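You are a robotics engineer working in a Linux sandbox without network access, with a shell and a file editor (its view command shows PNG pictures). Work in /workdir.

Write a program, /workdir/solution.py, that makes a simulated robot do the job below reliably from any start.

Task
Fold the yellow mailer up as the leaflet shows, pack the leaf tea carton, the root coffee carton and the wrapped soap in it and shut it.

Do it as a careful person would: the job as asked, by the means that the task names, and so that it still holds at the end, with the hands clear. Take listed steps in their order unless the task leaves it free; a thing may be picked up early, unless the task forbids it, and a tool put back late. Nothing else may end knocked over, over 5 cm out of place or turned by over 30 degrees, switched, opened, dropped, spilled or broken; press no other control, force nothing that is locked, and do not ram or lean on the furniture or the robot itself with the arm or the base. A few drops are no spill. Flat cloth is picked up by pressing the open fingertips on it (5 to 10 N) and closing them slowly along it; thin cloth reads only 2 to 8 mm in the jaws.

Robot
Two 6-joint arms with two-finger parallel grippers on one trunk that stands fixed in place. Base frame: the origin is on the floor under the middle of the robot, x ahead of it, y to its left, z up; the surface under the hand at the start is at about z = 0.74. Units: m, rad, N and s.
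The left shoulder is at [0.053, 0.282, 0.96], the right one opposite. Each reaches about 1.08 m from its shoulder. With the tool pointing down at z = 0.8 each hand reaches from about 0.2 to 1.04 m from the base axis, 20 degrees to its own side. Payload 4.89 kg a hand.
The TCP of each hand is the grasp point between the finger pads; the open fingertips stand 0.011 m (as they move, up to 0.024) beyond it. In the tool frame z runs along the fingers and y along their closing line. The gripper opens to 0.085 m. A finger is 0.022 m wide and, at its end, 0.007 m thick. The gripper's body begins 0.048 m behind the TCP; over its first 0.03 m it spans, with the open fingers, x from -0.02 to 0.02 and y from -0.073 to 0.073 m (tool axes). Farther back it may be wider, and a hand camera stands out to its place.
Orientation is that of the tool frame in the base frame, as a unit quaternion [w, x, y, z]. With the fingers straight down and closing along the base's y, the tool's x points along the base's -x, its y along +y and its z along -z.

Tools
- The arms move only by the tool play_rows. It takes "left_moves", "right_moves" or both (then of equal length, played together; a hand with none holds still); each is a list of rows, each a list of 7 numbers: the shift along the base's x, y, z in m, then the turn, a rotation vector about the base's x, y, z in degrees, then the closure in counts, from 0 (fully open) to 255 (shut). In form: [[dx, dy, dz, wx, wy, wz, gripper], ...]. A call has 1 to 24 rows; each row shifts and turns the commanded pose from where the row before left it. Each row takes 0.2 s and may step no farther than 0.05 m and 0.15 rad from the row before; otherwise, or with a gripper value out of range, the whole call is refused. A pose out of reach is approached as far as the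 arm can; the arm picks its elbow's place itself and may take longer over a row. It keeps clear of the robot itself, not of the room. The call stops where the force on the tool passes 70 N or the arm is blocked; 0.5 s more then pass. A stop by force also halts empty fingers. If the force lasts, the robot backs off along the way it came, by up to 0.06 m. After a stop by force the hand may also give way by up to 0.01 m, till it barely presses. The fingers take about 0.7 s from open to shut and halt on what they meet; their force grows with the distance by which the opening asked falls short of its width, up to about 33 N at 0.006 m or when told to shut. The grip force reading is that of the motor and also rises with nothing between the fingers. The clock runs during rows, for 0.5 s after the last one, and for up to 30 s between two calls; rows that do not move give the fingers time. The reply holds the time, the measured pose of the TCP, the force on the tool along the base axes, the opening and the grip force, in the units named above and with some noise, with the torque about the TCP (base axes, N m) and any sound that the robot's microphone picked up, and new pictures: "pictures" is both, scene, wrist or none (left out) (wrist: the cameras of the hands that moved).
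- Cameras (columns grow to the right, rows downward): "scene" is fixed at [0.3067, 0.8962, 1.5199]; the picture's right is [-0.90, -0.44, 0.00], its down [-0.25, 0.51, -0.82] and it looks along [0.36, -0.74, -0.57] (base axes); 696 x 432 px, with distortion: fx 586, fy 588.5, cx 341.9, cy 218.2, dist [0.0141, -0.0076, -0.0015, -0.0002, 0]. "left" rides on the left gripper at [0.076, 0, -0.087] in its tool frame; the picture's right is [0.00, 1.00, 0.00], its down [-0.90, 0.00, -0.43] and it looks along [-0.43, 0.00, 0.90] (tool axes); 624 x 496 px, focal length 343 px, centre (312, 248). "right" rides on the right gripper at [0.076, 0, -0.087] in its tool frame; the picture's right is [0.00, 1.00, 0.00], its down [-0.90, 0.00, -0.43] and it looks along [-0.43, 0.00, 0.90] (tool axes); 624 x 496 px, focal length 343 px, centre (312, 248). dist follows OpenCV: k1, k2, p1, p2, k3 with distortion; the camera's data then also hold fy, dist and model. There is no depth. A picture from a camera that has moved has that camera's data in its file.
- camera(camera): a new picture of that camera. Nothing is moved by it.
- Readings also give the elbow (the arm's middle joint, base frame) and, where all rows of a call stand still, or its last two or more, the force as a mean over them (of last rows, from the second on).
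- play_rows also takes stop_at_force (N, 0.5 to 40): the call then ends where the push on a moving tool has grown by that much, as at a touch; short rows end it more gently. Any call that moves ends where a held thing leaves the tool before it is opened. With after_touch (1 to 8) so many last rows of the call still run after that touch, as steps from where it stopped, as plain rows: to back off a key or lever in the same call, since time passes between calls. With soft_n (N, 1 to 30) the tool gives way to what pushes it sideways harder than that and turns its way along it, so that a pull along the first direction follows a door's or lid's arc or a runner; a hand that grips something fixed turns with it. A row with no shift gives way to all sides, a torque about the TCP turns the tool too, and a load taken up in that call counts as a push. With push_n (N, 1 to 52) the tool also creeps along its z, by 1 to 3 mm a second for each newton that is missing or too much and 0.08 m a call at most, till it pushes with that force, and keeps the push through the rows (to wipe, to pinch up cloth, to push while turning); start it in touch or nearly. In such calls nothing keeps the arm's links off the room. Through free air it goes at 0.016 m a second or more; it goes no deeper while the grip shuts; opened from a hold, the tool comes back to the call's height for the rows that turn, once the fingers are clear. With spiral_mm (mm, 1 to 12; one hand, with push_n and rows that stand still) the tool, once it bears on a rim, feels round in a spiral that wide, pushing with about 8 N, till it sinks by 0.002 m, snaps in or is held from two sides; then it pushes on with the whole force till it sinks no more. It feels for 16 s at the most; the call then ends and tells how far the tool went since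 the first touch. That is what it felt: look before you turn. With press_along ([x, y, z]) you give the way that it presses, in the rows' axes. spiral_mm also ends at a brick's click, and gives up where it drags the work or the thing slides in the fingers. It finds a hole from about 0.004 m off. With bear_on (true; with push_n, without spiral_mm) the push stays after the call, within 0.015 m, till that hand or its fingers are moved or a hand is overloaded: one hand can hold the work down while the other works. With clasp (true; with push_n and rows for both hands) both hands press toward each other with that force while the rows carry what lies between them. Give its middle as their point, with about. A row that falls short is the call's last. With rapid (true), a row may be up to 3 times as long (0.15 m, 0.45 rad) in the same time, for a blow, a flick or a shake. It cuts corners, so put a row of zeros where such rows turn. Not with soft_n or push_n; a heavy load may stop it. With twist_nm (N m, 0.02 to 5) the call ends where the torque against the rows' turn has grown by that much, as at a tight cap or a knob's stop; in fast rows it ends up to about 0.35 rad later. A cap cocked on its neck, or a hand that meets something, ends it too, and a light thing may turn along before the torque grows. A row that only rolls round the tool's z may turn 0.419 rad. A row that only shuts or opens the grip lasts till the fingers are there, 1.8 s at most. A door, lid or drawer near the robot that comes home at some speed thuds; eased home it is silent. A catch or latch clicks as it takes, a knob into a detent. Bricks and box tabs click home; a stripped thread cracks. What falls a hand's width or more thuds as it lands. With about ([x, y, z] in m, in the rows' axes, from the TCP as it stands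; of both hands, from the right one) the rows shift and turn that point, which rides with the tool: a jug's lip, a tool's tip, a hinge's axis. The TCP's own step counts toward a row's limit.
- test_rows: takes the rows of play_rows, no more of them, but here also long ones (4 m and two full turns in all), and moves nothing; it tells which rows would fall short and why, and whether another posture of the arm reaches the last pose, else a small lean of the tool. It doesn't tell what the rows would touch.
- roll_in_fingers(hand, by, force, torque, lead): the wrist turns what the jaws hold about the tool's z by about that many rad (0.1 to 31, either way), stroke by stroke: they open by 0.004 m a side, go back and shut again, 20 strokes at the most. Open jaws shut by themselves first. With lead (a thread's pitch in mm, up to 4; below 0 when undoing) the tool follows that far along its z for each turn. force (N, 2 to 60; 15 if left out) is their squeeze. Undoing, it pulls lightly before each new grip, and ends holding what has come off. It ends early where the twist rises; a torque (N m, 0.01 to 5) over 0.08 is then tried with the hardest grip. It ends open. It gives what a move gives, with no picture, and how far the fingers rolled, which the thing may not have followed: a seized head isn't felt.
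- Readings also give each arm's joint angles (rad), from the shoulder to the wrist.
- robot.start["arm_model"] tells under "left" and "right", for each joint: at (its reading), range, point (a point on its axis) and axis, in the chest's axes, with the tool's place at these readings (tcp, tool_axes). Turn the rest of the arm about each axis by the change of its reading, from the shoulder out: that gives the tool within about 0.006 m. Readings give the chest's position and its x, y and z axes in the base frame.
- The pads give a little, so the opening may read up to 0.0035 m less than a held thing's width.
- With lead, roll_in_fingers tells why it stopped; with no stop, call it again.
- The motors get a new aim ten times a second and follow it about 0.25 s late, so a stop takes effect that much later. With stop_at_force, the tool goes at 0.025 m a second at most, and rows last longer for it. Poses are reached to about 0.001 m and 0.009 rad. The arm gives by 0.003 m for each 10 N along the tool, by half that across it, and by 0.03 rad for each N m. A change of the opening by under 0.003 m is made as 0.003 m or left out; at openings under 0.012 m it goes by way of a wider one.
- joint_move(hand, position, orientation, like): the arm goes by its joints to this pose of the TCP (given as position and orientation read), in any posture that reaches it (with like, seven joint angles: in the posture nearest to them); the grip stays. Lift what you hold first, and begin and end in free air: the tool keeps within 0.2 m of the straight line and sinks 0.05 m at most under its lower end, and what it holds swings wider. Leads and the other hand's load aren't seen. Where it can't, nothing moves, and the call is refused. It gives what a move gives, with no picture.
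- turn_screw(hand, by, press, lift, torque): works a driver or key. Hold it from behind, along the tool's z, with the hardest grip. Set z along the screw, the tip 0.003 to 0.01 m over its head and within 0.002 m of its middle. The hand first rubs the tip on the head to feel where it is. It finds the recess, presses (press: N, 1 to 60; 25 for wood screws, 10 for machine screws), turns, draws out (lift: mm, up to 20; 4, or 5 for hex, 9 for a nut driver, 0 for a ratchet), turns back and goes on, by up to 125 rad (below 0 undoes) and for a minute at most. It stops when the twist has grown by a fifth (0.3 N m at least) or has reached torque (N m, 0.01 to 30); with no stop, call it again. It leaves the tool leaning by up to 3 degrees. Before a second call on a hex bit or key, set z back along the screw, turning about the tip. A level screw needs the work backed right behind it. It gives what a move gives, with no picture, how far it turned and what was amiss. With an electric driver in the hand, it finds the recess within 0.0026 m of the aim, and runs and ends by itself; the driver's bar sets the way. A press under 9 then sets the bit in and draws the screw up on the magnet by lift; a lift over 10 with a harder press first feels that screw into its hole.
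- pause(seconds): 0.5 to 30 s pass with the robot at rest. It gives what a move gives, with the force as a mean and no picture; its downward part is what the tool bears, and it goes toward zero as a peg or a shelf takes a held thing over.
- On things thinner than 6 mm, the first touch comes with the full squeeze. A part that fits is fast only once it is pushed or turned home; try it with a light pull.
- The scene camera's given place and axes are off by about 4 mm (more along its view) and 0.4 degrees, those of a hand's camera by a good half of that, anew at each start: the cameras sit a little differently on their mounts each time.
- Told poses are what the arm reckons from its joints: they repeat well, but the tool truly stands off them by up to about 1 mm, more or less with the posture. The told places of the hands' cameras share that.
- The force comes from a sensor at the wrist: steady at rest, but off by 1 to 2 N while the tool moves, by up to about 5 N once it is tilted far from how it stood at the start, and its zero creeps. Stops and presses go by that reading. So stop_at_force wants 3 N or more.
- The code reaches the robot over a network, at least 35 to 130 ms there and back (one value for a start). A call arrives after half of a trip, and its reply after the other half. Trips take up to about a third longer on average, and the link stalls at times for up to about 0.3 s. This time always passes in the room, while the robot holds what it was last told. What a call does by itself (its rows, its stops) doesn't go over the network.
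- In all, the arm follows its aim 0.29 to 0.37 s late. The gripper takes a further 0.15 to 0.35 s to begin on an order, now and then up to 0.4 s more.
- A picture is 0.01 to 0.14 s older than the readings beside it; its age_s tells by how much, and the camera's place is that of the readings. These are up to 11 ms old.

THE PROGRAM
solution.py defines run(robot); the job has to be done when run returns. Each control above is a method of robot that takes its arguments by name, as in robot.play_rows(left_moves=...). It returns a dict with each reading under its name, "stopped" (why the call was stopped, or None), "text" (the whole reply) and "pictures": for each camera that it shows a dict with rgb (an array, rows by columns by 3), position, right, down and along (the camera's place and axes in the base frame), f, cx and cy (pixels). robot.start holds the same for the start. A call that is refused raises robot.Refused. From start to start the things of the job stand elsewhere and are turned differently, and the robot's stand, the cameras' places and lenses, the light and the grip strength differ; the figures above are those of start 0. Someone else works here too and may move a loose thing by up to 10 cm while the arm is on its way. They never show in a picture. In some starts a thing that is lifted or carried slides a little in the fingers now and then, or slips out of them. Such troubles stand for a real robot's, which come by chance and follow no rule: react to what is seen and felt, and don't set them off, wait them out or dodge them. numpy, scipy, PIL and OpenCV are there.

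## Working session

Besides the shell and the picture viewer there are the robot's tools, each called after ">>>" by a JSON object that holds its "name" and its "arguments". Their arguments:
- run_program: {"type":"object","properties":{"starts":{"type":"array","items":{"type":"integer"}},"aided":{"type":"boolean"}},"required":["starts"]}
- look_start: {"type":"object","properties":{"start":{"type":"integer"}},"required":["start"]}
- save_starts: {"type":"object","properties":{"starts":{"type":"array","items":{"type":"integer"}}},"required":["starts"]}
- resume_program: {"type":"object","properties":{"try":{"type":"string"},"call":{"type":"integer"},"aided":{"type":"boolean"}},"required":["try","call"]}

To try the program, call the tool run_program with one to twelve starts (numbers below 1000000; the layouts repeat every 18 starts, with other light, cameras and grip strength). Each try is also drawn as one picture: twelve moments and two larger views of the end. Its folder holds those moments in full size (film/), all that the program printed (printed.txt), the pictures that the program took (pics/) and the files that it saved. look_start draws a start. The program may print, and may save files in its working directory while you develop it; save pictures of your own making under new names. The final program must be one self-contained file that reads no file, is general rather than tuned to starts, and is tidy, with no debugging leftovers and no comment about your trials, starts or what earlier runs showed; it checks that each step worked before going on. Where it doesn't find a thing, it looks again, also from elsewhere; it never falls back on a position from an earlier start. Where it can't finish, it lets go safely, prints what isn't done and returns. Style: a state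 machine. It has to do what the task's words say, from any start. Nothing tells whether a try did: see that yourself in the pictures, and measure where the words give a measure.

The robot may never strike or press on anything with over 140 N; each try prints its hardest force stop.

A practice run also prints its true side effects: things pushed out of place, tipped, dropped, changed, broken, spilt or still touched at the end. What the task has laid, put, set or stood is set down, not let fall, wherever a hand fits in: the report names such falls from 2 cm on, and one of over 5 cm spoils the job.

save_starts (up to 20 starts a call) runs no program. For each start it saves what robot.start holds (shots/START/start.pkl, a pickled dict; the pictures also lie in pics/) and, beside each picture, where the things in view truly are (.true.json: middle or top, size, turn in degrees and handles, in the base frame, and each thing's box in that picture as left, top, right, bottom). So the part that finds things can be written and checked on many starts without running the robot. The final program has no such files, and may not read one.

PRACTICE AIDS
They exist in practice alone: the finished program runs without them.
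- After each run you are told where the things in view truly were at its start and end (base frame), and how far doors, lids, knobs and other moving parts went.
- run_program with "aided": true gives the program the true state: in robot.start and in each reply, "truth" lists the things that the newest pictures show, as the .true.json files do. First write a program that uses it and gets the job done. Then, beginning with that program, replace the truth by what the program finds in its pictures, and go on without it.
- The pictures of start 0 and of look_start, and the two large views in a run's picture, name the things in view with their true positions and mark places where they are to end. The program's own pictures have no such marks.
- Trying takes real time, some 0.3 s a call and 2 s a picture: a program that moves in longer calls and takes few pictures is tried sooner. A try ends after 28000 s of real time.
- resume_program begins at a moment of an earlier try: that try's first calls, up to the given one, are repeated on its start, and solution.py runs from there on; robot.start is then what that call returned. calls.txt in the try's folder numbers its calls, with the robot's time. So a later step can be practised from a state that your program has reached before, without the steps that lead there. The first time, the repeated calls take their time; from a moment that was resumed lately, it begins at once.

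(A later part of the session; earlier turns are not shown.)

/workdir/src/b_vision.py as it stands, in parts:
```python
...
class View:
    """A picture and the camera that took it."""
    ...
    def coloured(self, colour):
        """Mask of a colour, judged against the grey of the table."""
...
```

```bash
cd /workdir && cat dev/ops2.py; sed -n 1,200p runs/033_start18/log.txt | cut -c1-220 | tail -70
```

```text
SIDE={'left':1,'right':-1}; OTHER={'left':'right','right':'left'}
UP=np.array([0,0,1.])
EDGE=0.648
def V(*a): return np.array(a,float)
def locate(A,*cams):
    rs=A.look(*cams)
    T={t['name'].replace('yellow mailer ',''):t for r in rs for t in r['truth']}
    ref={'front wall':(-54,0),'back wall':(54,0),'left outer wall':(0,98.3),'right outer wall':(0,-98.3)}
    a=[(0,0)];b=[T['yellow mailer']['centre'][:2]]
    for n,p in ref.items():
        if n in T: a.append(p); b.append(T[n]['pivot'][:2])
    a=np.array(a)/1000;b=np.array(b); th0=T['yellow mailer']['yaw']+90
    da=a-a.mean(0);db=b-b.mean(0)
    th=np.degrees(np.arctan2((da[:,0]*db[:,1]-da[:,1]*db[:,0]).sum(),(da*db).sum())) if len(a)>1 else th0
    th=np.clip(th,th0-.5,th0+.5)
    A.frame(b.mean(0)-rz(th)[:2,:2]@a.mean(0),th)
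def lean(a): return ry(-a)@DOWN
def press(A,h,xy,R,w,force=28,above=12):
    low=3+11*abs(R[2,0])+(w/2+4.7)*abs(R[2,1])
    A.go(**{h:(V(*xy,low+above),R,w)},tag=None); f0=A.force(h)[2]
    A.go(**{h:(V(*xy,low-force/4),R,w)},step=6,tag='press')
    for i in range(3):
        f=A.force(h)[2]-f0
        if f>force*0.8: break
        A.go(**{h:A.rel(h,[0,0,-(force-f)/3])},step=5,tag='press')
def drag(A,h,at,c,th):
    """slide the pressed blank so that its frame becomes (c, th)"""
    t,R,w=A.cmd(h); c0=A.c.copy(); B0=A.B.copy(); A.frame(c,th)
    A.go(**{h:(t,R,w)},step=10,turn=0.06,tag='drag')
def wait(A,s): A.note(A.robot.pause(seconds=s))
def side(s,e,yaw=0): return rz(s*yaw)@rx(-s*(90-e))@rz(90*s)@DOWN
def out(s,a,b=0): return ry(-b)@rx(-s*a)@DOWN
def ear(A,h,m,pics=None):
    s=SIDE[h]; R=out(s,52,8)
    P=lambda g,u,z=25,R=R:(V(m*(54-g),s*u,z),R,0)
    A.go(**{h:[P(-50,175,35),P(-50,125)]},tag=None)
    R2=out(s,48,14 if m>0 else 0)
    A.go(**{h:[P(-10,128),P(14,128),P(30,112),P(34,97,27),P(36,82,30,R2),P(18,66,32,R2)]},step=10,tag='ear',**({'pictures':pics} if pics else {}))
    wait(A,3)
    A.go(**{h:[P(33,82,30,R2),P(30,175,35)]},step=25,tag=None)
def square(A,h,m):
    s=SIDE[h]; R=out(s,52,8)
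    if m<0: A.go(**{h:[(V(-100,s*150,50),R,0),(V(-100,s*75,50),R,0),(V(-66,s*75,50),R,0),(V(-66,s*75,50),R,0),(V(-90,s*75,50),R,0),(V(-90,s*175,50),R,0)]},step=20,tag=None)
    else: A.go(**{h:[(V(135,s*175,110),R,0),(V(135,s*122,110),R,0),(V(62,s*122,122),R,0),(V(62,s*122,122),R,0),(V(85,s*122,122),R,0),(V(85,s*180,110),R,0)]},step=20,tag=None)
def hold1(A,h,X=5):
    s=SIDE[h]; R=out(s,5,10)
    A.go(**{h:(V(X-15,s*36,90),R,0)},tag=None)
    press(A,h,(X,s*36),R,0,25)
def backwall(A):
    s=1
    arc=lambda a,r=122:(V(54+r*cosd(a),104,r*sind(a)),side(1,15),0)
    def on(a,r,u,e):
        R=side(1,e); d=V(cosd(a),0,sind(a)); n=V(sind(a),0,-cosd(a))
        return (V(54,u,1.5)+r*d+n*(1.5+11*abs(R[:,0]@n)+4.7*abs(R[:,1]@n)),R,0)
    A.go(left=[arc(a) for a in range(25,131,7)],tag='130',pictures='scene')
    A.go(left=[on(135,122,104,45),on(135,115,70,70)],step=10,tag='in',pictures='scene')
    A.go(left=[on(132,60,65,70),on(132,48,65,70)],step=10,tag='down',pictures='scene')
    A.go(left=[on(a,48,65,70) for a in range(138,163,6)],tag='162',pictures='scene')
    wait(A,4); A.show(); A.look('scene')
    A.go(left=[on(a,48,65,70) for a in (150,140,132)]+[on(132,115,70,70),on(132,122,104,45),arc(126)],step=15,tag='up',pictures='scene')
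    A.go(left=[arc(a) for a in range(120,69,-10)],tag='back',pictures='scene')
    A.go(left=A.rel('left',[0,80,40]),right=[(V(-20,0,22),lean(68),85),(V(-35,0,35),lean(68),85),(V(-135,0,35),lean(60),85)],tag=None)
def frontwall(A):
    H=lean(8); R=lean(60)
    A.go(left=[(V(40,230,200),rz(45)@DOWN,85),(V(-30,150,200),H,85),(V(0,35,80),lean(12),85)],right=(V(-135,-55,20),R,0),tag=None)
    press(A,'left',(19,35),lean(12),85,28)
    def arc(a,r=50):
        d=V(-cosd(a),0,sind(a)); n=V(sind(a),0,cosd(a))
        return (V(-54,-55,1.5)+r*d-n*(1.5+11*abs(R[:,0]@n)),R,0)
    A.go(right=[(V(-135,-55,-30),R,0),(V(-100,-55,-30),R,0)]+[arc(a) for a in range(0,163,9)],tag='162',pictures='scene')
    wait(A,4); A.show(); A.look('scene')
    A.go(right=[arc(a) for a in range(150,69,-10)]+[(V(-130,-80,60),R,0)],tag='back',pictures='scene')
def inner(s,u,z,a,w,X=0,b=8):
    """pose with the inner pad's tip edge at (u,z)"""
    return (V(X,s*(u+w/2*cosd(a)),z-w/2*sind(a)),out(s,a,b),w)
def roll(A,h,pics='scene'):
    s=SIDE[h]; w=60
    def up(a,l,b,X,w,off,r=104): return inner(s,98.3+r*cosd(a)+off*sind(a),1.5+r*sind(a)-off*cosd(a),l,w,X,b)
    A.go(**{h:[(V(-90,s*200,70),lean(45),0),up(0,0,45,-80,0,42),up(0,0,45,-38,0,42)]},tag='under')
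    A.go(**{h:[up(a,a*.9,45,-38,0,28-a*.3) for a in range(0,61,6)]},tag='a60',pictures=pics)
    A.go(**{h:[up(65,50,30,-25,0,7),up(70,45,8,0,0,6),up(70,45,8,0,w,6)]},step=10,tag='a70',pictures=pics)
    A.go(**{h:[up(80,40,8,0,w,6),up(90,35,8,0,w,6)]},step=10,tag='up',pictures=pics)
    def over(c):
        r=np.interp(c,[0,90,150],[41,42,53]); cu=np.interp(c,[0,90,180],[98.3,98.3,92.2]); o=np.interp(c,[0,60,180],[6,1.5,1.5]); l=max(0,35-c*0.27)
        u=cu-r*sind(c)+o*cosd(c)
        return inner(s,u,63+r*cosd(c)+o*sind(c),l,w if c<105 else min(w,102-u))
    A.go(**{h:[over(c) for c in range(10,121,10)]},tag='c120',pictures=pics)
    A.go(**{h:[over(c) for c in range(125,161,5)]},tag='c160',pictures=pics)
    A.go(**{h:[(V(0,s*88,9),out(s,0,8),26)]*2+[(V(0,s*95.2,9),out(s,0,8),0)]*3},step=2,tag='pinch',pictures=pics)
def home(A,h):
    s=SIDE[h]; R=out(s,0,8)
    A.go(**{h:[(V(0,s*95.2,9),R,25)]*3+[(V(-8,s*95.2,80),R,25)]+[(V(-8,s*95.2,78),R,0)]*3},tag='open',pictures='scene')
    A.go(**{h:(V(-8,s*94,58),R,0)},step=4,tag='top',pictures='scene')
    A.go(**{h:(V(-15,s*95,100),R,0)},tag='off',pictures='scene')
GOODS={'leaf tea carton':42,'root coffee carton':42,'wrapped soap':40}
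def pack(A,h,name,Y,b=20):
    s=SIDE[h]; t=A.T[name]; wd=GOODS[name]
    c=A.B.T@(np.array(t['centre'])-A.c)*1000; yaw=(t['yaw']-np.degrees(np.arctan2(A.B[1,0],A.B[0,0]))+90)%180-90
    R=rz(yaw)@lean(b); g=V(c[0],c[1],10)+rz(yaw)@V(2,0,0)
    A.go(**{h:[(V(-30,s*230,130),lean(b),70),(g+V(0,s*20,110),R,70),(g+V(0,0,35),R,70)]},tag='over')
    A.go(**{h:(g,R,70)},step=12,tag=None)
    A.go(**{h:[(g,R,wd-2)]*2},tag='grip'); print(A.last[h+'_gripper_force'])
    A.go(**{h:[(g+V(0,s*20,90),R,wd-2),(V(-10,s*230,100),lean(b),wd-2),(V(0,Y,100),lean(b),wd-2),(V(9,Y,30),lean(b),wd-2)]},tag='carry',pictures='both')
    A.go(**{h:(V(9,Y,13),lean(b),wd-2)},step=6,tag='set')
    A.go(**{h:[(V(9,Y,13),lean(b),wd+5)]*3+[(V(-10,Y,100),lean(b),wd+5)]},tag='let',pictures='both')
    t=A.T[name]; print(name,(A.B.T@(np.array(t['centre'])-A.c)*1000).round(),t['yaw'],t['tilt'])
def prop(A):
    A.go(left=(V(20,0,80),DOWN,85),tag=None)
    press(A,'left',(20,0),DOWN,85,15)
    drag(A,'left',None,(EDGE+0.062,A.c[1]),0)
    A.go(left=A.rel('left',[0,0,80]),tag=None)
    locate(A,'scene','left')
    H=lean(68); R=side(1,15)
    A.go(left=[(V(100,200,150),rz(90)@DOWN,0),(V(170,175,70),R,0)],right=[A.cmd('right'),(V(-110,0,60),H,85)],tag=None)
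    A.go(right=(V(-100,0,20),H,85),left=(V(170,160,42),R,0),tag=None)
    A.go(right=(V(-100,0,13-13),H,85),step=4,tag='tip')
    A.go(left=(V(170,104,42),R,0),step=20,tag='rod')
    A.go(right=[(V(-100,0,25),H,85),(V(-100,0,40),H,85)],step=6,tag='untip')
    press(A,'right',(-20,0),H,85,28,above=25)
def hold2(A,h,u=94,force=25):
    s=SIDE[h]; R=side(s,15); w=60; P=lambda z,du=0:(V(-12,s*(u-11*sind(15)+du),z+11*cosd(15)),R,w)
    A.go(**{h:[P(100,60),P(75)]},tag=None); f0=A.force(h)[2]
    A.go(**{h:P(65-force/3)},step=5,tag='hold')
    for i in range(3):
        f=A.force(h)[2]-f0
        if f>force*0.8: break
        A.go(**{h:A.rel(h,[0,0,-(force-f)/3])},step=5,tag='hold')
def unhold2(A,h):
    s=SIDE[h]; t,R,w=A.cmd(h)
    A.go(**{h:[(V(t[0],t[1],90),R,w),(V(t[0],s*170,110),R,w)]},step=20,tag=None)
def flap(A,h,pics='scene'):
    s=SIDE[h]; R0=side(s,70)
    P=lambda a,r,w:(V(54-r*sind(a),s*45,166.5+r*cosd(a)),ry(-a)@R0,w)
    A.go(**{h:[(V(0,s*200,250),R0,45),P(0,85,45),P(0,25,45)]},tag='at flap',pictures=pics)
    A.go(**{h:[P(0,25,w) for w in (30,15,0,0,0)]},tag='pinch',pictures=pics)
    A.go(**{h:[P(a,25,0) for a in range(5,51,5)]},tag='50',pictures=pics)
    A.go(**{h:[P(a,25,0) for a in range(55,86,5)]},tag="85",pictures=pics)
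    wait(A,2)
    A.go(**{h:[P(a,25,0) for a in range(80,49,-5)]+[P(50,25,w) for w in (15,30,30,30)]+[P(50,85,30)]},tag='off',pictures=pics)
def wing(A,h,pics='scene',top=160):
    s=SIDE[h]; R=side(s,15)
    def P(g,du=0,dx=0):
        p,r=((6,-13),47) if g<54 else ((0,-4.7),36.8) if g<90 else ((0,0),32.1)
        u=87.3+r*cosd(g)+1.5*sind(g)-p[0]+du+2.8; X=54-r*sind(g)+1.5*cosd(g)-p[1]+dx
        w=np.interp(g,[110,top],[42,55.5-X]) if g>110 else 42
        return (V(X+w/2,s*u,118),R,w)
    A.go(**{h:[(V(0,s*190,130),R,42),P(0,45,12),P(0,0,12)]},tag='behind',pictures=pics)
    A.go(**{h:[P(g) for g in range(0,51,10)]},step=10,tag='50',pictures=pics)
    A.go(**{h:[P(g) for g in range(60,111,10)]},step=10,tag='110',pictures=pics)
    A.go(**{h:[P(g) for g in list(range(115,top+1,5))+[top]*2]},step=10,tag='top',pictures=pics)
    wait(A,3)
    A.go(**{h:[P(g) for g in range(top-5,79,-5)]+[P(80,80)]},step=20,tag='off',pictures=pics)
def fold(s,psi,phi,w=None,up=0):
    """jaws astride the flap's crease"""
    e=phi-psi; F=V(54-104*cosd(psi),s*10,62.5+104*sind(psi))
    d=V(-cosd(e),0,-sind(e)); n=V(-sind(e),0,cosd(e)); l=max(0,phi/2-psi)
    x=V(cosd(l),0,sind(l)); R=ry(-l)@side(s,90)
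    p,r=(V(-13,0,6),45) if e<-36 else (V(-4.7,0,0),34.7) if e<0 else (V(0,0,0),30)
    a=F+r*d+1.5*n-p
    m=V(sind(psi),0,cosd(psi))
    w=max(36,(1.5+(F-a)@m)/(x@m))
    return (a+x*w/2+V(0,0,up),R,w)
def onlid(s,psi,l,w,up=0):
    b=V(54-74*cosd(psi),s*10,62.5+74*sind(psi)+up)+1.5*V(sind(psi),0,cosd(psi))
    return (b-w/2*V(cosd(l),0,sind(l)),ry(-l)@side(s,90),w)
def shut(A,h,pics='scene'):
    s=SIDE[h]; phi=lambda p:np.interp(p,[42,55,72,85,90],[112,98,74,58,46])
    t,R,w=fold(s,90,46,up=35)
    A.go(**{h:[(V(0,s*190,230),R,w),(t,R,w)]},tag='above',pictures=pics)
    A.go(**{h:[fold(s,p,phi(p)) for p in range(90,71,-3)]},step=10,tag='72',pictures=pics)
    A.go(**{h:[fold(s,p,phi(p)) for p in range(69,53,-3)]},tag='54',pictures=pics)
    A.go(**{h:[fold(s,p,phi(p)) for p in range(51,35,-3)]},tag='36',pictures=pics)
    A.go(**{h:[fold(s,p,phi(p)) for p in range(33,23,-3)]},tag='24',pictures=pics)
    A.go(**{h:[onlid(s,22,28,50),onlid(s,18,15,60),onlid(s,10,0,60)]},tag='10',pictures=pics)
    A.go(**{h:[onlid(s,p,0,60) for p in (7,4,2,0)]},tag='0',pictures=pics)
    A.go(**{h:onlid(s,0,0,60,-4)},tag='-4',pictures=pics)
    wait(A,4)
    A.go(**{h:onlid(s,0,0,60,80)},step=15,tag='off',pictures=pics)
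58s #35 DONE MAKE_ROOM resume at 32 
63s #36   mv _hold_base:745 R[ -1.8   0.1 115.3] F[-0.8 -0.8 -0.8] w69.6
63s #39 FIT back_wall/_slide/_hold_base/_track [705.5  -7.  -11.4] err [-0.7 -0.6  0. ] share 0.80 moved [-0.2  0.6 -0.1]
65s #40   mv _hold_base:747 R[15.4 -0.  30.2] F[-0.5 -0.8 -0.2] w69.6
66s #41   mv _press:733 R[18.3 -0.1 17.6] F[-0.4 -0.5 -0.5] w69.6
67s #42   mv _press:735 R[18.2  0.2  5.2] F[-0.9 -0.2  4.6] w70.5
68s #43   mv _press:740 R[18.2  0.4  4.8] F[-2.1 -0.  10.6] w71.7 g4.1
69s #44   mv _press:740 R[18.3  0.9  4.6] F[-2.8 -1.2 13.5] w72.3 g5.8
71s #45   mv _slide:791 R[20.8  0.2  4. ] F[ 4.5 -1.3 10.3] w72.9 g3.8
71s #48 FIT back_wall/_slide/_track [664.6  -5.7  -3.6] err [-1.  -1.5  0.1] share 0.73 moved [ 5.7  1.3 -3.7]
72s #49   mv _slide:791 R[15.4 -0.8  3.6] F[ 4.2 -1.8 12.1] w73.5 g4.1
72s #52 FIT back_wall/_slide/_track [660.4  -5.4  -2.7] err [-1.  -1.2 -0.1] share 0.69 moved [ 1.5  0.2 -2.7]
74s #53   mv _slide:791 R[13.3 -0.4  3.8] F[ 3.5 -1.7  9.9] w73.2 g3.6
74s #56 FIT back_wall/_slide/_track [659.9  -5.5  -2.6] err [-0.9 -1.5 -0.1] share 0.70 moved [ 0.9 -0.  -2.6]
75s #57   mv _release_base:757 R[ 4.4 -0.5 48.7] F[-0.2 -0.7 -2.1] w69.6 !!stopped in row 3 (right hand): the held thing left the tool; the commanded pose is now the measured one
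78s #58   mv _release_base:757 L[ 34.7 229.4 160.3] F[-3.  -2.4 -0.9] w85.2 R[ -40.1 -220.2  149.6] F[ 0.2  0.  -1. ] w69.6
81s #59   mv _observe:707 L[-10.4 229.4 160. ] F[-2.  -3.  -1.3] w85.2 R[  11.  -229.   159.7] F[-0.4 -1.  -3.7] w82.8
81s #62 FIT back_wall/_slide/_observe [659.9  -5.1  -2.5] err [-0.5 -1.1  0.1] share 0.90 moved [0.  0.4 0.1]
87s #63   mv _hold_base:745 R[ -2.8   0.4 115.4] F[-0.2 -1.  -1.2] w71.7
87s #66 FIT back_wall/_slide/_hold_base/_track [659.6  -4.6  -2.6] err [-0.6 -0.8  0.1] share 0.81 moved [-0.2  0.4 -0.1]
88s #67   mv _hold_base:747 R[14.5  0.7 31.4] F[-0.1 -0.2  0. ] w71.7
89s #68   mv _press:733 R[18.   0.  18.1] F[-0.5 -0.7 -0.4] w71.7
92s #69   mv _press:735 R[17.9  0.2  4.8] F[-2.  -1.6  7.3] w70.8 g4.4
92s #70   mv _press:740 R[18.   0.3  4.7] F[-3.  -2.5 11.7] w71.1 g5.3
93s #71   mv _press:740 R[18.   0.5  4.6] F[-3.4 -2.8 13.9] w72.0 g6.4
94s #72   mv _slide:791 R[18.8  0.6  4.6] F[-1.  -1.3 13.2] w71.7 g5.1
94s #75 FIT back_wall/_slide/_track [659.4  -5.3  -2.6] err [-1.  -1.5  0.1] share 0.75 moved [ 0.5 -0.7 -2.6]
96s #76   mv _slide:791 R[18.2  2.   4.4] F[-1.5 -2.5 13.3] w71.7 g5.3
96s #79 FIT back_wall/_slide/_track [659.4  -5.5  -2.6] err [-1.  -1.7  0.1] share 0.74 moved [ 0.5 -0.1 -2.6]
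97s #80   mv _slide:791 R[17.4  2.4  4.8] F[-2.4 -2.5 13.4] w71.7 g5.7
97s #83 FIT back_wall/_slide/_track [659.5  -5.5  -2.6] err [-0.9 -1.7  0.1] share 0.74 moved [ 0.6 -0.1 -2.6]
99s #84   mv _release_base:757 R[ 9.1  3.7 57.4] F[-0.1 -0.7 -1.4] w69.3 !!stopped in row 4 (right hand): the held thing left the tool; the commanded pose is now the measured one
101s #85   mv _release_base:757 L[ -9.8 229.7 159.9] F[-1.9 -2.9 -1.6] w85.2 R[ -40.8 -220.5  150. ] F[-0.4 -0.4 -0.6] w69.3
105s #86   mv _observe:707 L[ -9.9 229.9 160. ] F[-2.  -2.7 -1. ] w85.2 R[  10.8 -229.8  160. ] F[-0.3 -0.6 -3.8] w85.2
105s #89 FIT back_wall/_slide/_observe [660.   -5.   -2.5] err [-0.4 -1.   0.2] share 0.90 moved [0.5 0.5 0.1]
110s #90   mv _hold_base:745 R[ -3.1   0.3 115.1] F[-0.5 -0.4 -0.8] w70.8
110s #93 FIT back_wall/_slide/_hold_base/_track [659.7  -4.4  -2.6] err [-0.5 -0.6  0. ] share 0.81 moved [-0.3  0.6 -0.1]
112s #94   mv _hold_base:747 R[15.   0.5 31. ] F[-0.2 -0.5 -0.3] w70.8
113s #95   mv _press:733 R[17.8  0.1 17.9] F[ 0.  -0.9 -0.6] w70.8
115s #96   mv _press:735 R[18.1  0.5  4.9] F[-1.2 -1.   7.2] w71.1 g2.2
116s #97   mv _press:740 R[18.2  0.7  4.7] F[-2.1 -1.5 11.5] w72.3 g4.1
117s #98   mv _press:740 R[18.2  0.7  4.5] F[-2.3 -0.7 13.9] w72.9 g5.8
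118s #99   mv _slide:791 R[19.   0.3  4.6] F[-1.2 -1.3 12.6] w72.9 g4.8
118s #102 FIT back_wall/_slide/_track [659.4  -5.3  -2.6] err [-0.8 -1.5  0.1] share 0.75 moved [ 0.5 -0.9 -2.6]
119s #103   mv _slide:791 R[18.3  1.8  4.4] F[-1.6 -1.8 12.6] w72.9 g5.0
119s #106 FIT back_wall/_slide/_track [659.4  -5.4  -2.6] err [-0.8 -1.6  0.1] share 0.73 moved [ 0.5 -0.1 -2.6]
121s #107   mv _slide:791 R[17.6  2.9  4.7] F[-1.1 -2.4 11.3] w72.9 g4.0
121s #110 FIT back_wall/_slide/_track [659.5  -5.5  -2.6] err [-0.7 -1.7  0.1] share 0.74 moved [ 0.6 -0.  -2.6]
122s #111   mv _release_base:757 R[ 9.1  3.4 57.1] F[-0.1 -0.3 -1.3] w69.9 !!stopped in row 4 (right hand): the held thing left the tool; the commanded pose is now the measured one
125s #112   mv _release_base:757 L[ -9.9 229.7 160. ] F[-2.1 -2.9 -1.7] w85.2 R[ -41.  -220.4  149.7] F[-0.6 -0.1 -0.9] w69.9
129s #113   mv _observe:707 L[ -9.8 229.8 160. ] F[-2.3 -2.8 -1.5] w85.2 R[  10.3 -229.5  159.9] F[ 0.4  0.3 -3.7] w85.2
129s #116 FIT back_wall/_slide/_observe [659.9  -5.   -2.5] err [-0.5 -1.   0.2] share 0.90 moved [0.4 0.5 0.1]
134s #117   mv _hold_base:745 R[ -2.3   0.2 114.5] F[-0.5 -0.8 -0.9] w69.9
134s #120 FIT back_wall/_slide/_hold_base/_track [659.6  -4.6  -2.6] err [-0.6 -0.8  0.1] share 0.82 moved [-0.3  0.5 -0.1]
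136s #121   mv _hold_base:747 R[14.7  0.6 30.7] F[-0.1 -0.3 -0.6] w69.9
137s #122   mv _press:733 R[17.5  0.2 17.4] F[-0.8 -0.6  0.3] w69.9
138s #123   mv _press:735 R[17.5  0.6  4.8] F[-1.8 -0.3  7.4] w71.1 g2.1
140s #124   mv _press:740 R[17.5  0.9  4.5] F[-2.7 -1.2 11.5] w72.0 g4.2
140s #125   mv _press:740 R[17.7  0.9  4.7] F[-3.1 -1.7 13.9] w72.9 g6.0
141s #126   mv _slide:791 R[18.4  0.3  4.6] F[-0.7 -1.3 14.3] w72.9 g5.2
141s #129 FIT back_wall/_slide/_track [659.1  -5.4  -2.6] err [-1.1 -1.6  0.1] share 0.74 moved [ 0.2 -0.9 -2.6]
143s #130   mv _slide:791 R[18.4  2.1  4.6] F[-1.7 -1.9 13.5] w72.9 g5.7
143s #133 FIT back_wall/_slide/_track [659.2  -5.4  -2.5] err [-1.  -1.6  0.1] share 0.74 moved [ 0.3  0.  -2.5]
144s #134   mv _slide:791 R[17.8  2.5  4.5] F[-2.3 -2.1 13.3] w73.2 g5.5
144s #137 FIT back_wall/_slide/_track [659.3  -5.5  -2.5] err [-0.9 -1.7  0.1] share 0.74 moved [ 0.4 -0.1 -2.5]
146s #138   mv _release_base:757 R[ 9.1  3.7 56.5] F[-0.5 -0.8 -1. ] w69.9 !!stopped in row 4 (right hand): the held thing left the tool; the commanded pose is now the measured one
148s #139   mv _release_base:757 L[-10.  229.8 160.4] F[-2.7 -2.8 -1.9] w85.2 R[ -40.6 -219.9  149.6] F[-0.2 -0.4 -0.9] w69.9
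152s #140   mv _observe:707 L[-10.  229.9 160.4] F[-2.7 -2.9 -1.7] w85.2 R[  10.4 -230.1  159.7] F[-0.3 -0.3 -3.4] w85.2
152s #143 FIT back_wall/_slide/_observe [659.7  -4.9  -2.4] err [-0.6 -0.9  0.2] share 0.91 moved [0.4 0.6 0.1]
152s #143 FAILED BACK_WALL the mailer does not slide to its place
```

```bash
cd /workdir && grep -n -E "_pick|GOOD|FAILED" runs/033_start20/log.txt | cut -c1-220 | head -50; grep -h -E "^[0-9.]+$|grip|carry|set |let " runs/027_start10/printed.txt | head -30 | cut -c1-200
```

```text
13:34s #21 GOOD survey leaf tea carton [766.8 507.   77.4] err None
14:34s #21 GOOD survey root coffee carton [ 909.4 -169.1   46.4] err None
15:34s #21 GOOD survey wrapped soap [1001.  -160.2  108.7] err None
23:55s #35 GOOD make_room/_shift_good/_pick/_find_good wrapped soap [1001.7 -161.4  113.9] err [-1.3  0.6  0.9]
24:59s #39   mv _pick:852 R[ 340.4 -116.2   45.5] F[-0.9 -0.4  0.1] w84.7
25:59s #40 GOOD make_room/_shift_good/_pick wrapped soap [1002.7 -161.   112.7] err [-0.3  1.  -0.3]
26:60s #41   mv _pick:858 R[ 340.7 -115.3   31.9] F[-1.7 -0.2 -0.4] w84.7
27:62s #42   mv _pick:859 R[ 340.7 -115.    10.6] F[-0.8  1.2 -0.3] w84.7
28:64s #43   mv _pick:863 R[ 340.7 -115.7   10.6] F[-0.6 -0.5  0.2] w61.9 g4.3
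29:65s #44   mv _pick:864 R[ 340.7 -115.8   94.8] F[-0.8  0.2 -0.4] w61.9 g5.0
31:67s #47 GOOD make_room/_shift_good/_pick/_find_good wrapped soap [ 964.9 -150.8  119.8] err [-2.1  1.2 -0.2]
32:72s #51   mv _pick:852 R[ 302.9 -125.7   45.5] F[-1.9 -0.1 -0.9] w85.2
33:72s #52 GOOD make_room/_shift_good/_pick wrapped soap [ 966.8 -151.5  120.1] err [-0.2  0.5  0.1]
34:73s #53   mv _pick:858 R[ 304.4 -125.7   32.6] F[-1.3  0.3 -0.2] w85.2
35:74s #54   mv _pick:859 R[ 304.  -125.8   10.5] F[-0.8  0.5  0.4] w85.2
36:76s #55   mv _pick:863 R[ 304.4 -125.6   10.1] F[-1.6 -0.1  0.4] w61.9 g3.0
37:77s #56   mv _pick:864 R[ 304.  -125.6   94.9] F[-1.5 -0.6 -1.1] w61.9 g3.3
39:79s #59 GOOD make_room/_shift_good/_pick/_find_good wrapped soap None err None
41:83s #61 GOOD make_room/_shift_good/_pick/_find_good wrapped soap None err None
43:86s #63 GOOD make_room/_shift_good/_pick/_find_good wrapped soap None err None
45:89s #65 GOOD make_room/_shift_good/_pick/_find_good wrapped soap None err None
46:89s #65 FAILED MAKE_ROOM the wrapped soap is not to be found
240.7 grip L [271.0, 226.3, 10.5] F[0.2, -1.1, -1.1] w41.1
12.4
244.9 carry L [8.5, 30.6, 30.5] F[0.1, -0.5, -1.0] w41.7
246.3 set L [7.9, 31.4, 13.6] F[-0.2, -0.9, -0.8] w41.7
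248.7 let L [-11.0, 31.4, 100.0] F[0.1, -1.0, -1.6] w47.1
256.0 grip R [69.3, -316.0, 9.3] F[-0.5, -0.8, 0.2] w41.7
4.7
259.8 carry R [9.3, -32.5, 29.9] F[-0.9, -0.5, 0.5] w41.7
261.3 set R [9.6, -32.4, 12.4] F[-0.4, -1.0, 0.0] w41.7
263.5 let R [-9.4, -32.3, 98.9] F[-0.9, -1.1, 0.5] w47.1
278.0 grip R [226.6, -196.9, 9.9] F[-1.3, 0.5, 0.1] w39.9
17.6
282.4 carry R [9.5, -0.4, 29.5] F[-0.6, -1.4, -0.1] w39.9
283.9 set R [9.5, -0.6, 12.8] F[-0.1, -0.3, 0.3] w39.9
286.1 let R [-9.8, -0.8, 99.1] F[-0.1, -0.3, 0.6] w45.3
```

```bash
cd /workdir && python3 -c "
import json
d=json.load(open('shots/10/pics/000_scene.true.json'))
print([k for k in d])
for t in d['things']:
    if t['name'] in('yellow mailer','leaf tea carton','wrapped soap','yellow mailer lid','yellow mailer tuck flap'): print(t)
for k in d:
    if k!='things': print(k,d[k])
"; ls shots/10/pics; ls runs/030_start10; tail -5 runs/027_start10/printed.txt
```

```text
['time_s', 'things']
{'name': 'yellow mailer', 'centre': [0.772, 0.152, 0.741], 'size': [0.196, 0.108, 0.003], 'yaw': -85.0, 'tilt': 0, 'foot_top_z': [0.74, 0.743], 'box': [380, 231, 476, 334]}
{'name': 'leaf tea carton', 'centre': [0.992, 0.375, 0.75], 'size': [0.075, 0.042, 0.02], 'yaw': 24.0, 'tilt': 0, 'foot_top_z': [0.74, 0.76], 'box': [234, 293, 282, 325]}
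{'name': 'wrapped soap', 'centre': [0.947, -0.05, 0.749], 'size': [0.062, 0.04, 0.018], 'yaw': -126.0, 'tilt': 0, 'foot_top_z': [0.74, 0.758], 'box': [383, 163, 416, 187]}
time_s 0.0
000_left.json
000_left.png
000_left.true.json
000_right.json
000_right.png
000_right.true.json
000_scene.json
000_scene.png
000_scene.true.json
calls.txt
film
film.png
pics
printed.txt
solution.py
state.pkl
17.6
282.4 carry R [9.5, -0.4, 29.5] F[-0.6, -1.4, -0.1] w39.9
283.9 set R [9.5, -0.6, 12.8] F[-0.1, -0.3, 0.3] w39.9
286.1 let R [-9.8, -0.8, 99.1] F[-0.1, -0.3, 0.6] w45.3
wrapped soap [ 6. -0. 12.] 180.0 0
```

```bash
cd /workdir && python3 -c "
import json,glob
for f in glob.glob('shots/10/pics/*.true.json'):
  for t in json.load(open(f))['things']:
    if 'pivot' not in t or t['name'].endswith(' lid'): print(f[-16:-10],str(t)[:330])
" | head -24
```

```text
_scene {'name': 'yellow mailer', 'centre': [0.772, 0.152, 0.741], 'size': [0.196, 0.108, 0.003], 'yaw': -85.0, 'tilt': 0, 'foot_top_z': [0.74, 0.743], 'box': [380, 231, 476, 334]}
_scene {'name': 'leaf tea carton', 'centre': [0.992, 0.375, 0.75], 'size': [0.075, 0.042, 0.02], 'yaw': 24.0, 'tilt': 0, 'foot_top_z': [0.74, 0.76], 'box': [234, 293, 282, 325]}
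_scene {'name': 'yellow mailer inside', 'top': [0.776, 0.153, 0.743], 'size': [0.152, 0.081], 'yaw': -85.0}
_scene {'name': 'root coffee carton', 'centre': [0.789, -0.168, 0.75], 'size': [0.075, 0.042, 0.02], 'yaw': -173.0, 'tilt': 0, 'foot_top_z': [0.74, 0.76], 'box': [469, 157, 496, 180]}
_scene {'name': 'wrapped soap', 'centre': [0.947, -0.05, 0.749], 'size': [0.062, 0.04, 0.018], 'yaw': -126.0, 'tilt': 0, 'foot_top_z': [0.74, 0.758], 'box': [383, 163, 416, 187]}
_scene {'name': 'crank knob', 'centre': [0.772, -0.325, 0.754], 'size': [0.025, 0.025, 0.029], 'yaw': -90.0, 'tilt': 0, 'foot_top_z': [0.74, 0.769], 'box': [517, 125, 527, 139]}
_scene {'name': 'mill drawer', 'centre': [0.753, -0.405, 0.758], 'size': [0.058, 0.098, 0.036], 'yaw': -90.0, 'tilt': 0, 'foot_top_z': [0.74, 0.776], 'box': [518, 100, 535, 122]}
_scene {'name': 'knurled nut', 'centre': [0.862, -0.325, 0.748], 'size': [0.025, 0.025, 0.017], 'yaw': -90.0, 'tilt': 0, 'foot_top_z': [0.74, 0.757], 'box': [480, 117, 491, 127]}
_right {'name': 'yellow mailer', 'centre': [0.772, 0.152, 0.741], 'size': [0.196, 0.108, 0.003], 'yaw': -85.0, 'tilt': 0, 'foot_top_z': [0.74, 0.743], 'box': [506, 220, 624, 300]}
_right {'name': 'leaf tea carton', 'centre': [0.992, 0.375, 0.75], 'size': [0.075, 0.042, 0.02], 'yaw': 24.0, 'tilt': 0, 'foot_top_z': [0.74, 0.76]}
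_right {'name': 'yellow mailer inside', 'top': [0.776, 0.153, 0.743], 'size': [0.152, 0.081], 'yaw': -85.0}
_right {'name': 'root coffee carton', 'centre': [0.789, -0.168, 0.75], 'size': [0.075, 0.042, 0.02], 'yaw': -173.0, 'tilt': 0, 'foot_top_z': [0.74, 0.76], 'box': [327, 245, 364, 304]}
_right {'name': 'wrapped soap', 'centre': [0.947, -0.05, 0.749], 'size': [0.062, 0.04, 0.018], 'yaw': -126.0, 'tilt': 0, 'foot_top_z': [0.74, 0.758], 'box': [394, 343, 441, 384]}
_right {'name': 'crank knob', 'centre': [0.772, -0.325, 0.754], 'size': [0.025, 0.025, 0.029], 'yaw': -90.0, 'tilt': 0, 'foot_top_z': [0.74, 0.769], 'box': [214, 254, 235, 277]}
_right {'name': 'mill drawer', 'centre': [0.753, -0.405, 0.758], 'size': [0.058, 0.098, 0.036], 'yaw': -90.0, 'tilt': 0, 'foot_top_z': [0.74, 0.776], 'box': [124, 215, 189, 291]}
_right {'name': 'knurled nut', 'centre': [0.862, -0.325, 0.748], 'size': [0.025, 0.025, 0.017], 'yaw': -90.0, 'tilt': 0, 'foot_top_z': [0.74, 0.757], 'box': [224, 308, 243, 327]}
0_left {'name': 'yellow mailer', 'centre': [0.772, 0.152, 0.741], 'size': [0.196, 0.108, 0.003], 'yaw': -85.0, 'tilt': 0, 'foot_top_z': [0.74, 0.743], 'box': [120, 213, 280, 296]}
0_left {'name': 'leaf tea carton', 'centre': [0.992, 0.375, 0.75], 'size': [0.075, 0.042, 0.02], 'yaw': 24.0, 'tilt': 0, 'foot_top_z': [0.74, 0.76], 'box': [336, 357, 378, 405]}
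0_left {'name': 'yellow mailer inside', 'top': [0.776, 0.153, 0.743], 'size': [0.152, 0.081], 'yaw': -85.0}
0_left {'name': 'root coffee carton', 'centre': [0.789, -0.168, 0.75], 'size': [0.075, 0.042, 0.02], 'yaw': -173.0, 'tilt': 0, 'foot_top_z': [0.74, 0.76]}
0_left {'name': 'wrapped soap', 'centre': [0.947, -0.05, 0.749], 'size': [0.062, 0.04, 0.018], 'yaw': -126.0, 'tilt': 0, 'foot_top_z': [0.74, 0.758], 'box': [60, 337, 113, 378]}
0_left {'name': 'crank knob', 'centre': [0.772, -0.325, 0.754], 'size': [0.025, 0.025, 0.029], 'yaw': -90.0, 'tilt': 0, 'foot_top_z': [0.74, 0.769]}
0_left {'name': 'mill drawer', 'centre': [0.753, -0.405, 0.758], 'size': [0.058, 0.098, 0.036], 'yaw': -90.0, 'tilt': 0, 'foot_top_z': [0.74, 0.776]}
0_left {'name': 'knurled nut', 'centre': [0.862, -0.325, 0.748], 'size': [0.025, 0.025, 0.017], 'yaw': -90.0, 'tilt': 0, 'foot_top_z': [0.74, 0.757]}
```

```bash
cd /workdir && cat dev/load.py; ls runs/033_start20/pics | tr '\n' ' '; cat > dev/rl.py <<'E'
# load a debug run: R=load('33_20'); R.view(i); R.fits
import glob,pickle,json,sys
exec(''.join(open(f).read() for f in sorted(glob.glob('/workdir/src/*.py'))))
np.set_printoptions(precision=2,suppress=True,linewidth=200)
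class load:
    def __init__(s,name):
        a=str(name).split('_'); s.dir=glob.glob(f'/workdir/runs/{int(a[0]):03d}_start'+(a[1] if a[1:] else '*'))[0]
        d=pickle.load(open(s.dir+'/data.pkl','rb')); s.__dict__.update(d); s.files=sorted(glob.glob(s.dir+'/pics/*.png'),key=lambda f:int(f.split('/')[-1].split('_')[0])); s.sums=None
    def file(s,i):
        if s.sums is None: s.sums={int(cv2.imread(f).sum()):f for f in s.files}
        return s.sums[s.meta[i]['sum']]
    def view(s,i):
        m=dict(s.meta[i]); m['rgb']=cv2.imread(s.file(i))[...,::-1]; c=m['camera']; return View(c,m,s.mounts[c],s.table[c])
def show(ims,h=330,W=1400,out='/workdir/tmp/a.png'):
    ims=[cv2.resize(im,(int(im.shape[1]*h/im.shape[0]),h),interpolation=cv2.INTER_AREA) for im in ims]; rows=[[]]
    for im in ims:
        if sum(i.shape[1] for i in rows[-1])+im.shape[1]>W: rows.append([])
        rows[-1].append(im)
    rows=[np.hstack(r) for r in rows]; w=max(r.shape[1] for r in rows)
    cv2.imwrite(out,np.vstack([np.pad(r,((0,0),(0,w-r.shape[1]),(0,0))) for r in rows])[...,::-1])
E
cat > tmp/t.py <<'E'
exec(open('dev/rl.py').read())
R=load('33_20')
for i,m in enumerate(R.meta): print(i,m['camera'],R.file(i).split('/')[-1],np.array(m['position']))
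print(R.table)
E
python3 tmp/t.py
```

```text
import sys,json,glob,pickle,time
exec(open('src/a_model.py').read()+open('src/b_vision.py').read())
np.set_printoptions(precision=2,suppress=True,linewidth=200)
def truth(T,n='yellow mailer'):
    m=[t for t in T if t['name']==n]
    if not m: return None
    m=m[0]; return vec(m['centre'][0]*1000,m['centre'][1]*1000,m['yaw']+(90 if n=='yellow mailer' else 0))
def survey(s):
    D=pickle.load(open(f'runs/032_start{s}/survey.pkl','rb')); st=D['start']; tr=truth(st['truth'])
    V=[View(c,st['pictures'][c],np.zeros(6)) for c in CAMERAS]+[View(h,p,np.zeros(6)) for h,p,_ in D['views']]
    f=calibrate(V,tr)
    for v in V: v.mount=f.values[3:].reshape(3,6)[CAMERAS.index(v.camera)]
    return D,V,f
def shot(s):
    st=pickle.load(open(f'shots/{s}/start.pkl','rb')); T=sum([json.load(open(f))['things'] for f in glob.glob(f'shots/{s}/pics/*.true.json')],[])
    return [View(c,st['pictures'][c],np.zeros(6)) for c in CAMERAS],T
000_left.json 000_left.png 000_right.json 000_right.png 000_scene.json 000_scene.png 001_scene.json 001_scene.png 002_left.json 002_left.png 003_right.json 003_right.png 006_left.json 006_left.png 007_right.json 007_right.png 009_left.json 009_left.png 010_right.json 010_right.png 013_scene.json 013_scene.png 014_left.json 014_left.png 015_right.json 015_right.png 029_scene.json 029_scene.png 030_left.json 030_left.png 031_right.json 031_right.png 042_right.json 042_right.png 048_right.json 048_right.png 054_right.json 054_right.png 056_right.json 056_right.png 062_right.json 062_right.png 068_right.json 068_right.png 070_right.json 070_right.png 073_left.json 073_left.png 075_right.json 075_right.png 078_left.json 078_left.png 079_scene.json 079_scene.png 080_left.json 080_left.png 081_right.json 081_right.png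 0 scene 001_scene.png [0.67 0.88 1.46]
1 left 002_left.png [0.57 0.36 1.07]
2 right 003_right.png [ 0.57 -0.19  1.14]
3 left 006_left.png [0.79 0.36 1.14]
4 right 007_right.png [ 0.79 -0.13  1.14]
5 left 009_left.png [0.79 0.36 0.95]
6 right 010_right.png [ 0.79 -0.13  0.95]
7 scene 013_scene.png [0.67 0.88 1.46]
8 left 014_left.png [0.68 0.34 1.17]
9 right 015_right.png [ 0.68 -0.12  1.17]
10 scene 029_scene.png [0.67 0.88 1.46]
11 left 030_left.png [0.77 0.41 1.  ]
12 right 031_right.png [ 0.77 -0.18  1.  ]
13 right 042_right.png [ 0.69 -0.15  1.12]
14 right 048_right.png [ 0.9  -0.21  0.84]
15 right 054_right.png [ 0.9  -0.2   0.89]
16 right 056_right.png [ 0.69 -0.15  1.12]
17 right 062_right.png [ 0.87 -0.21  0.84]
18 right 068_right.png [ 0.87 -0.21  0.89]
19 right 070_right.png [ 0.69 -0.15  1.12]
20 left 073_left.png [0.69 0.37 1.12]
21 right 075_right.png [ 0.61 -0.29  1.12]
22 left 078_left.png [0.61 0.51 1.12]
23 scene 079_scene.png [0.67 0.88 1.46]
24 left 080_left.png [0.61 0.51 1.12]
25 right 081_right.png [ 0.61 -0.29  1.12]
{'scene': array([128.87, 122.19, 108.91], dtype=float32), 'left': array([120.99, 114.93, 102.34], dtype=float32), 'right': array([133.71, 129.57, 117.09], dtype=float32)}
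```

```bash
cd /workdir && cat > tmp/t.py <<'E'
exec(open('dev/rl.py').read())
R=load('33_20'); ims=[]
for i in (13,14,15):
    v=R.view(i); r,g,b=cv2.split(cv2.GaussianBlur(v.rgb,(0,0),1)/v.table_rgb)
    ims+=[np.ascontiguousarray(v.picture['rgb']),cv2.applyColorMap(np.clip((r/b-0.95)/0.3*255,0,255).astype(np.uint8),cv2.COLORMAP_JET)[...,::-1],np.dstack([v.coloured('cream')*255]*3).astype(np.uint8)]
show(ims,300,1140)
E
python3 tmp/t.py
```

```text
(no output)
```

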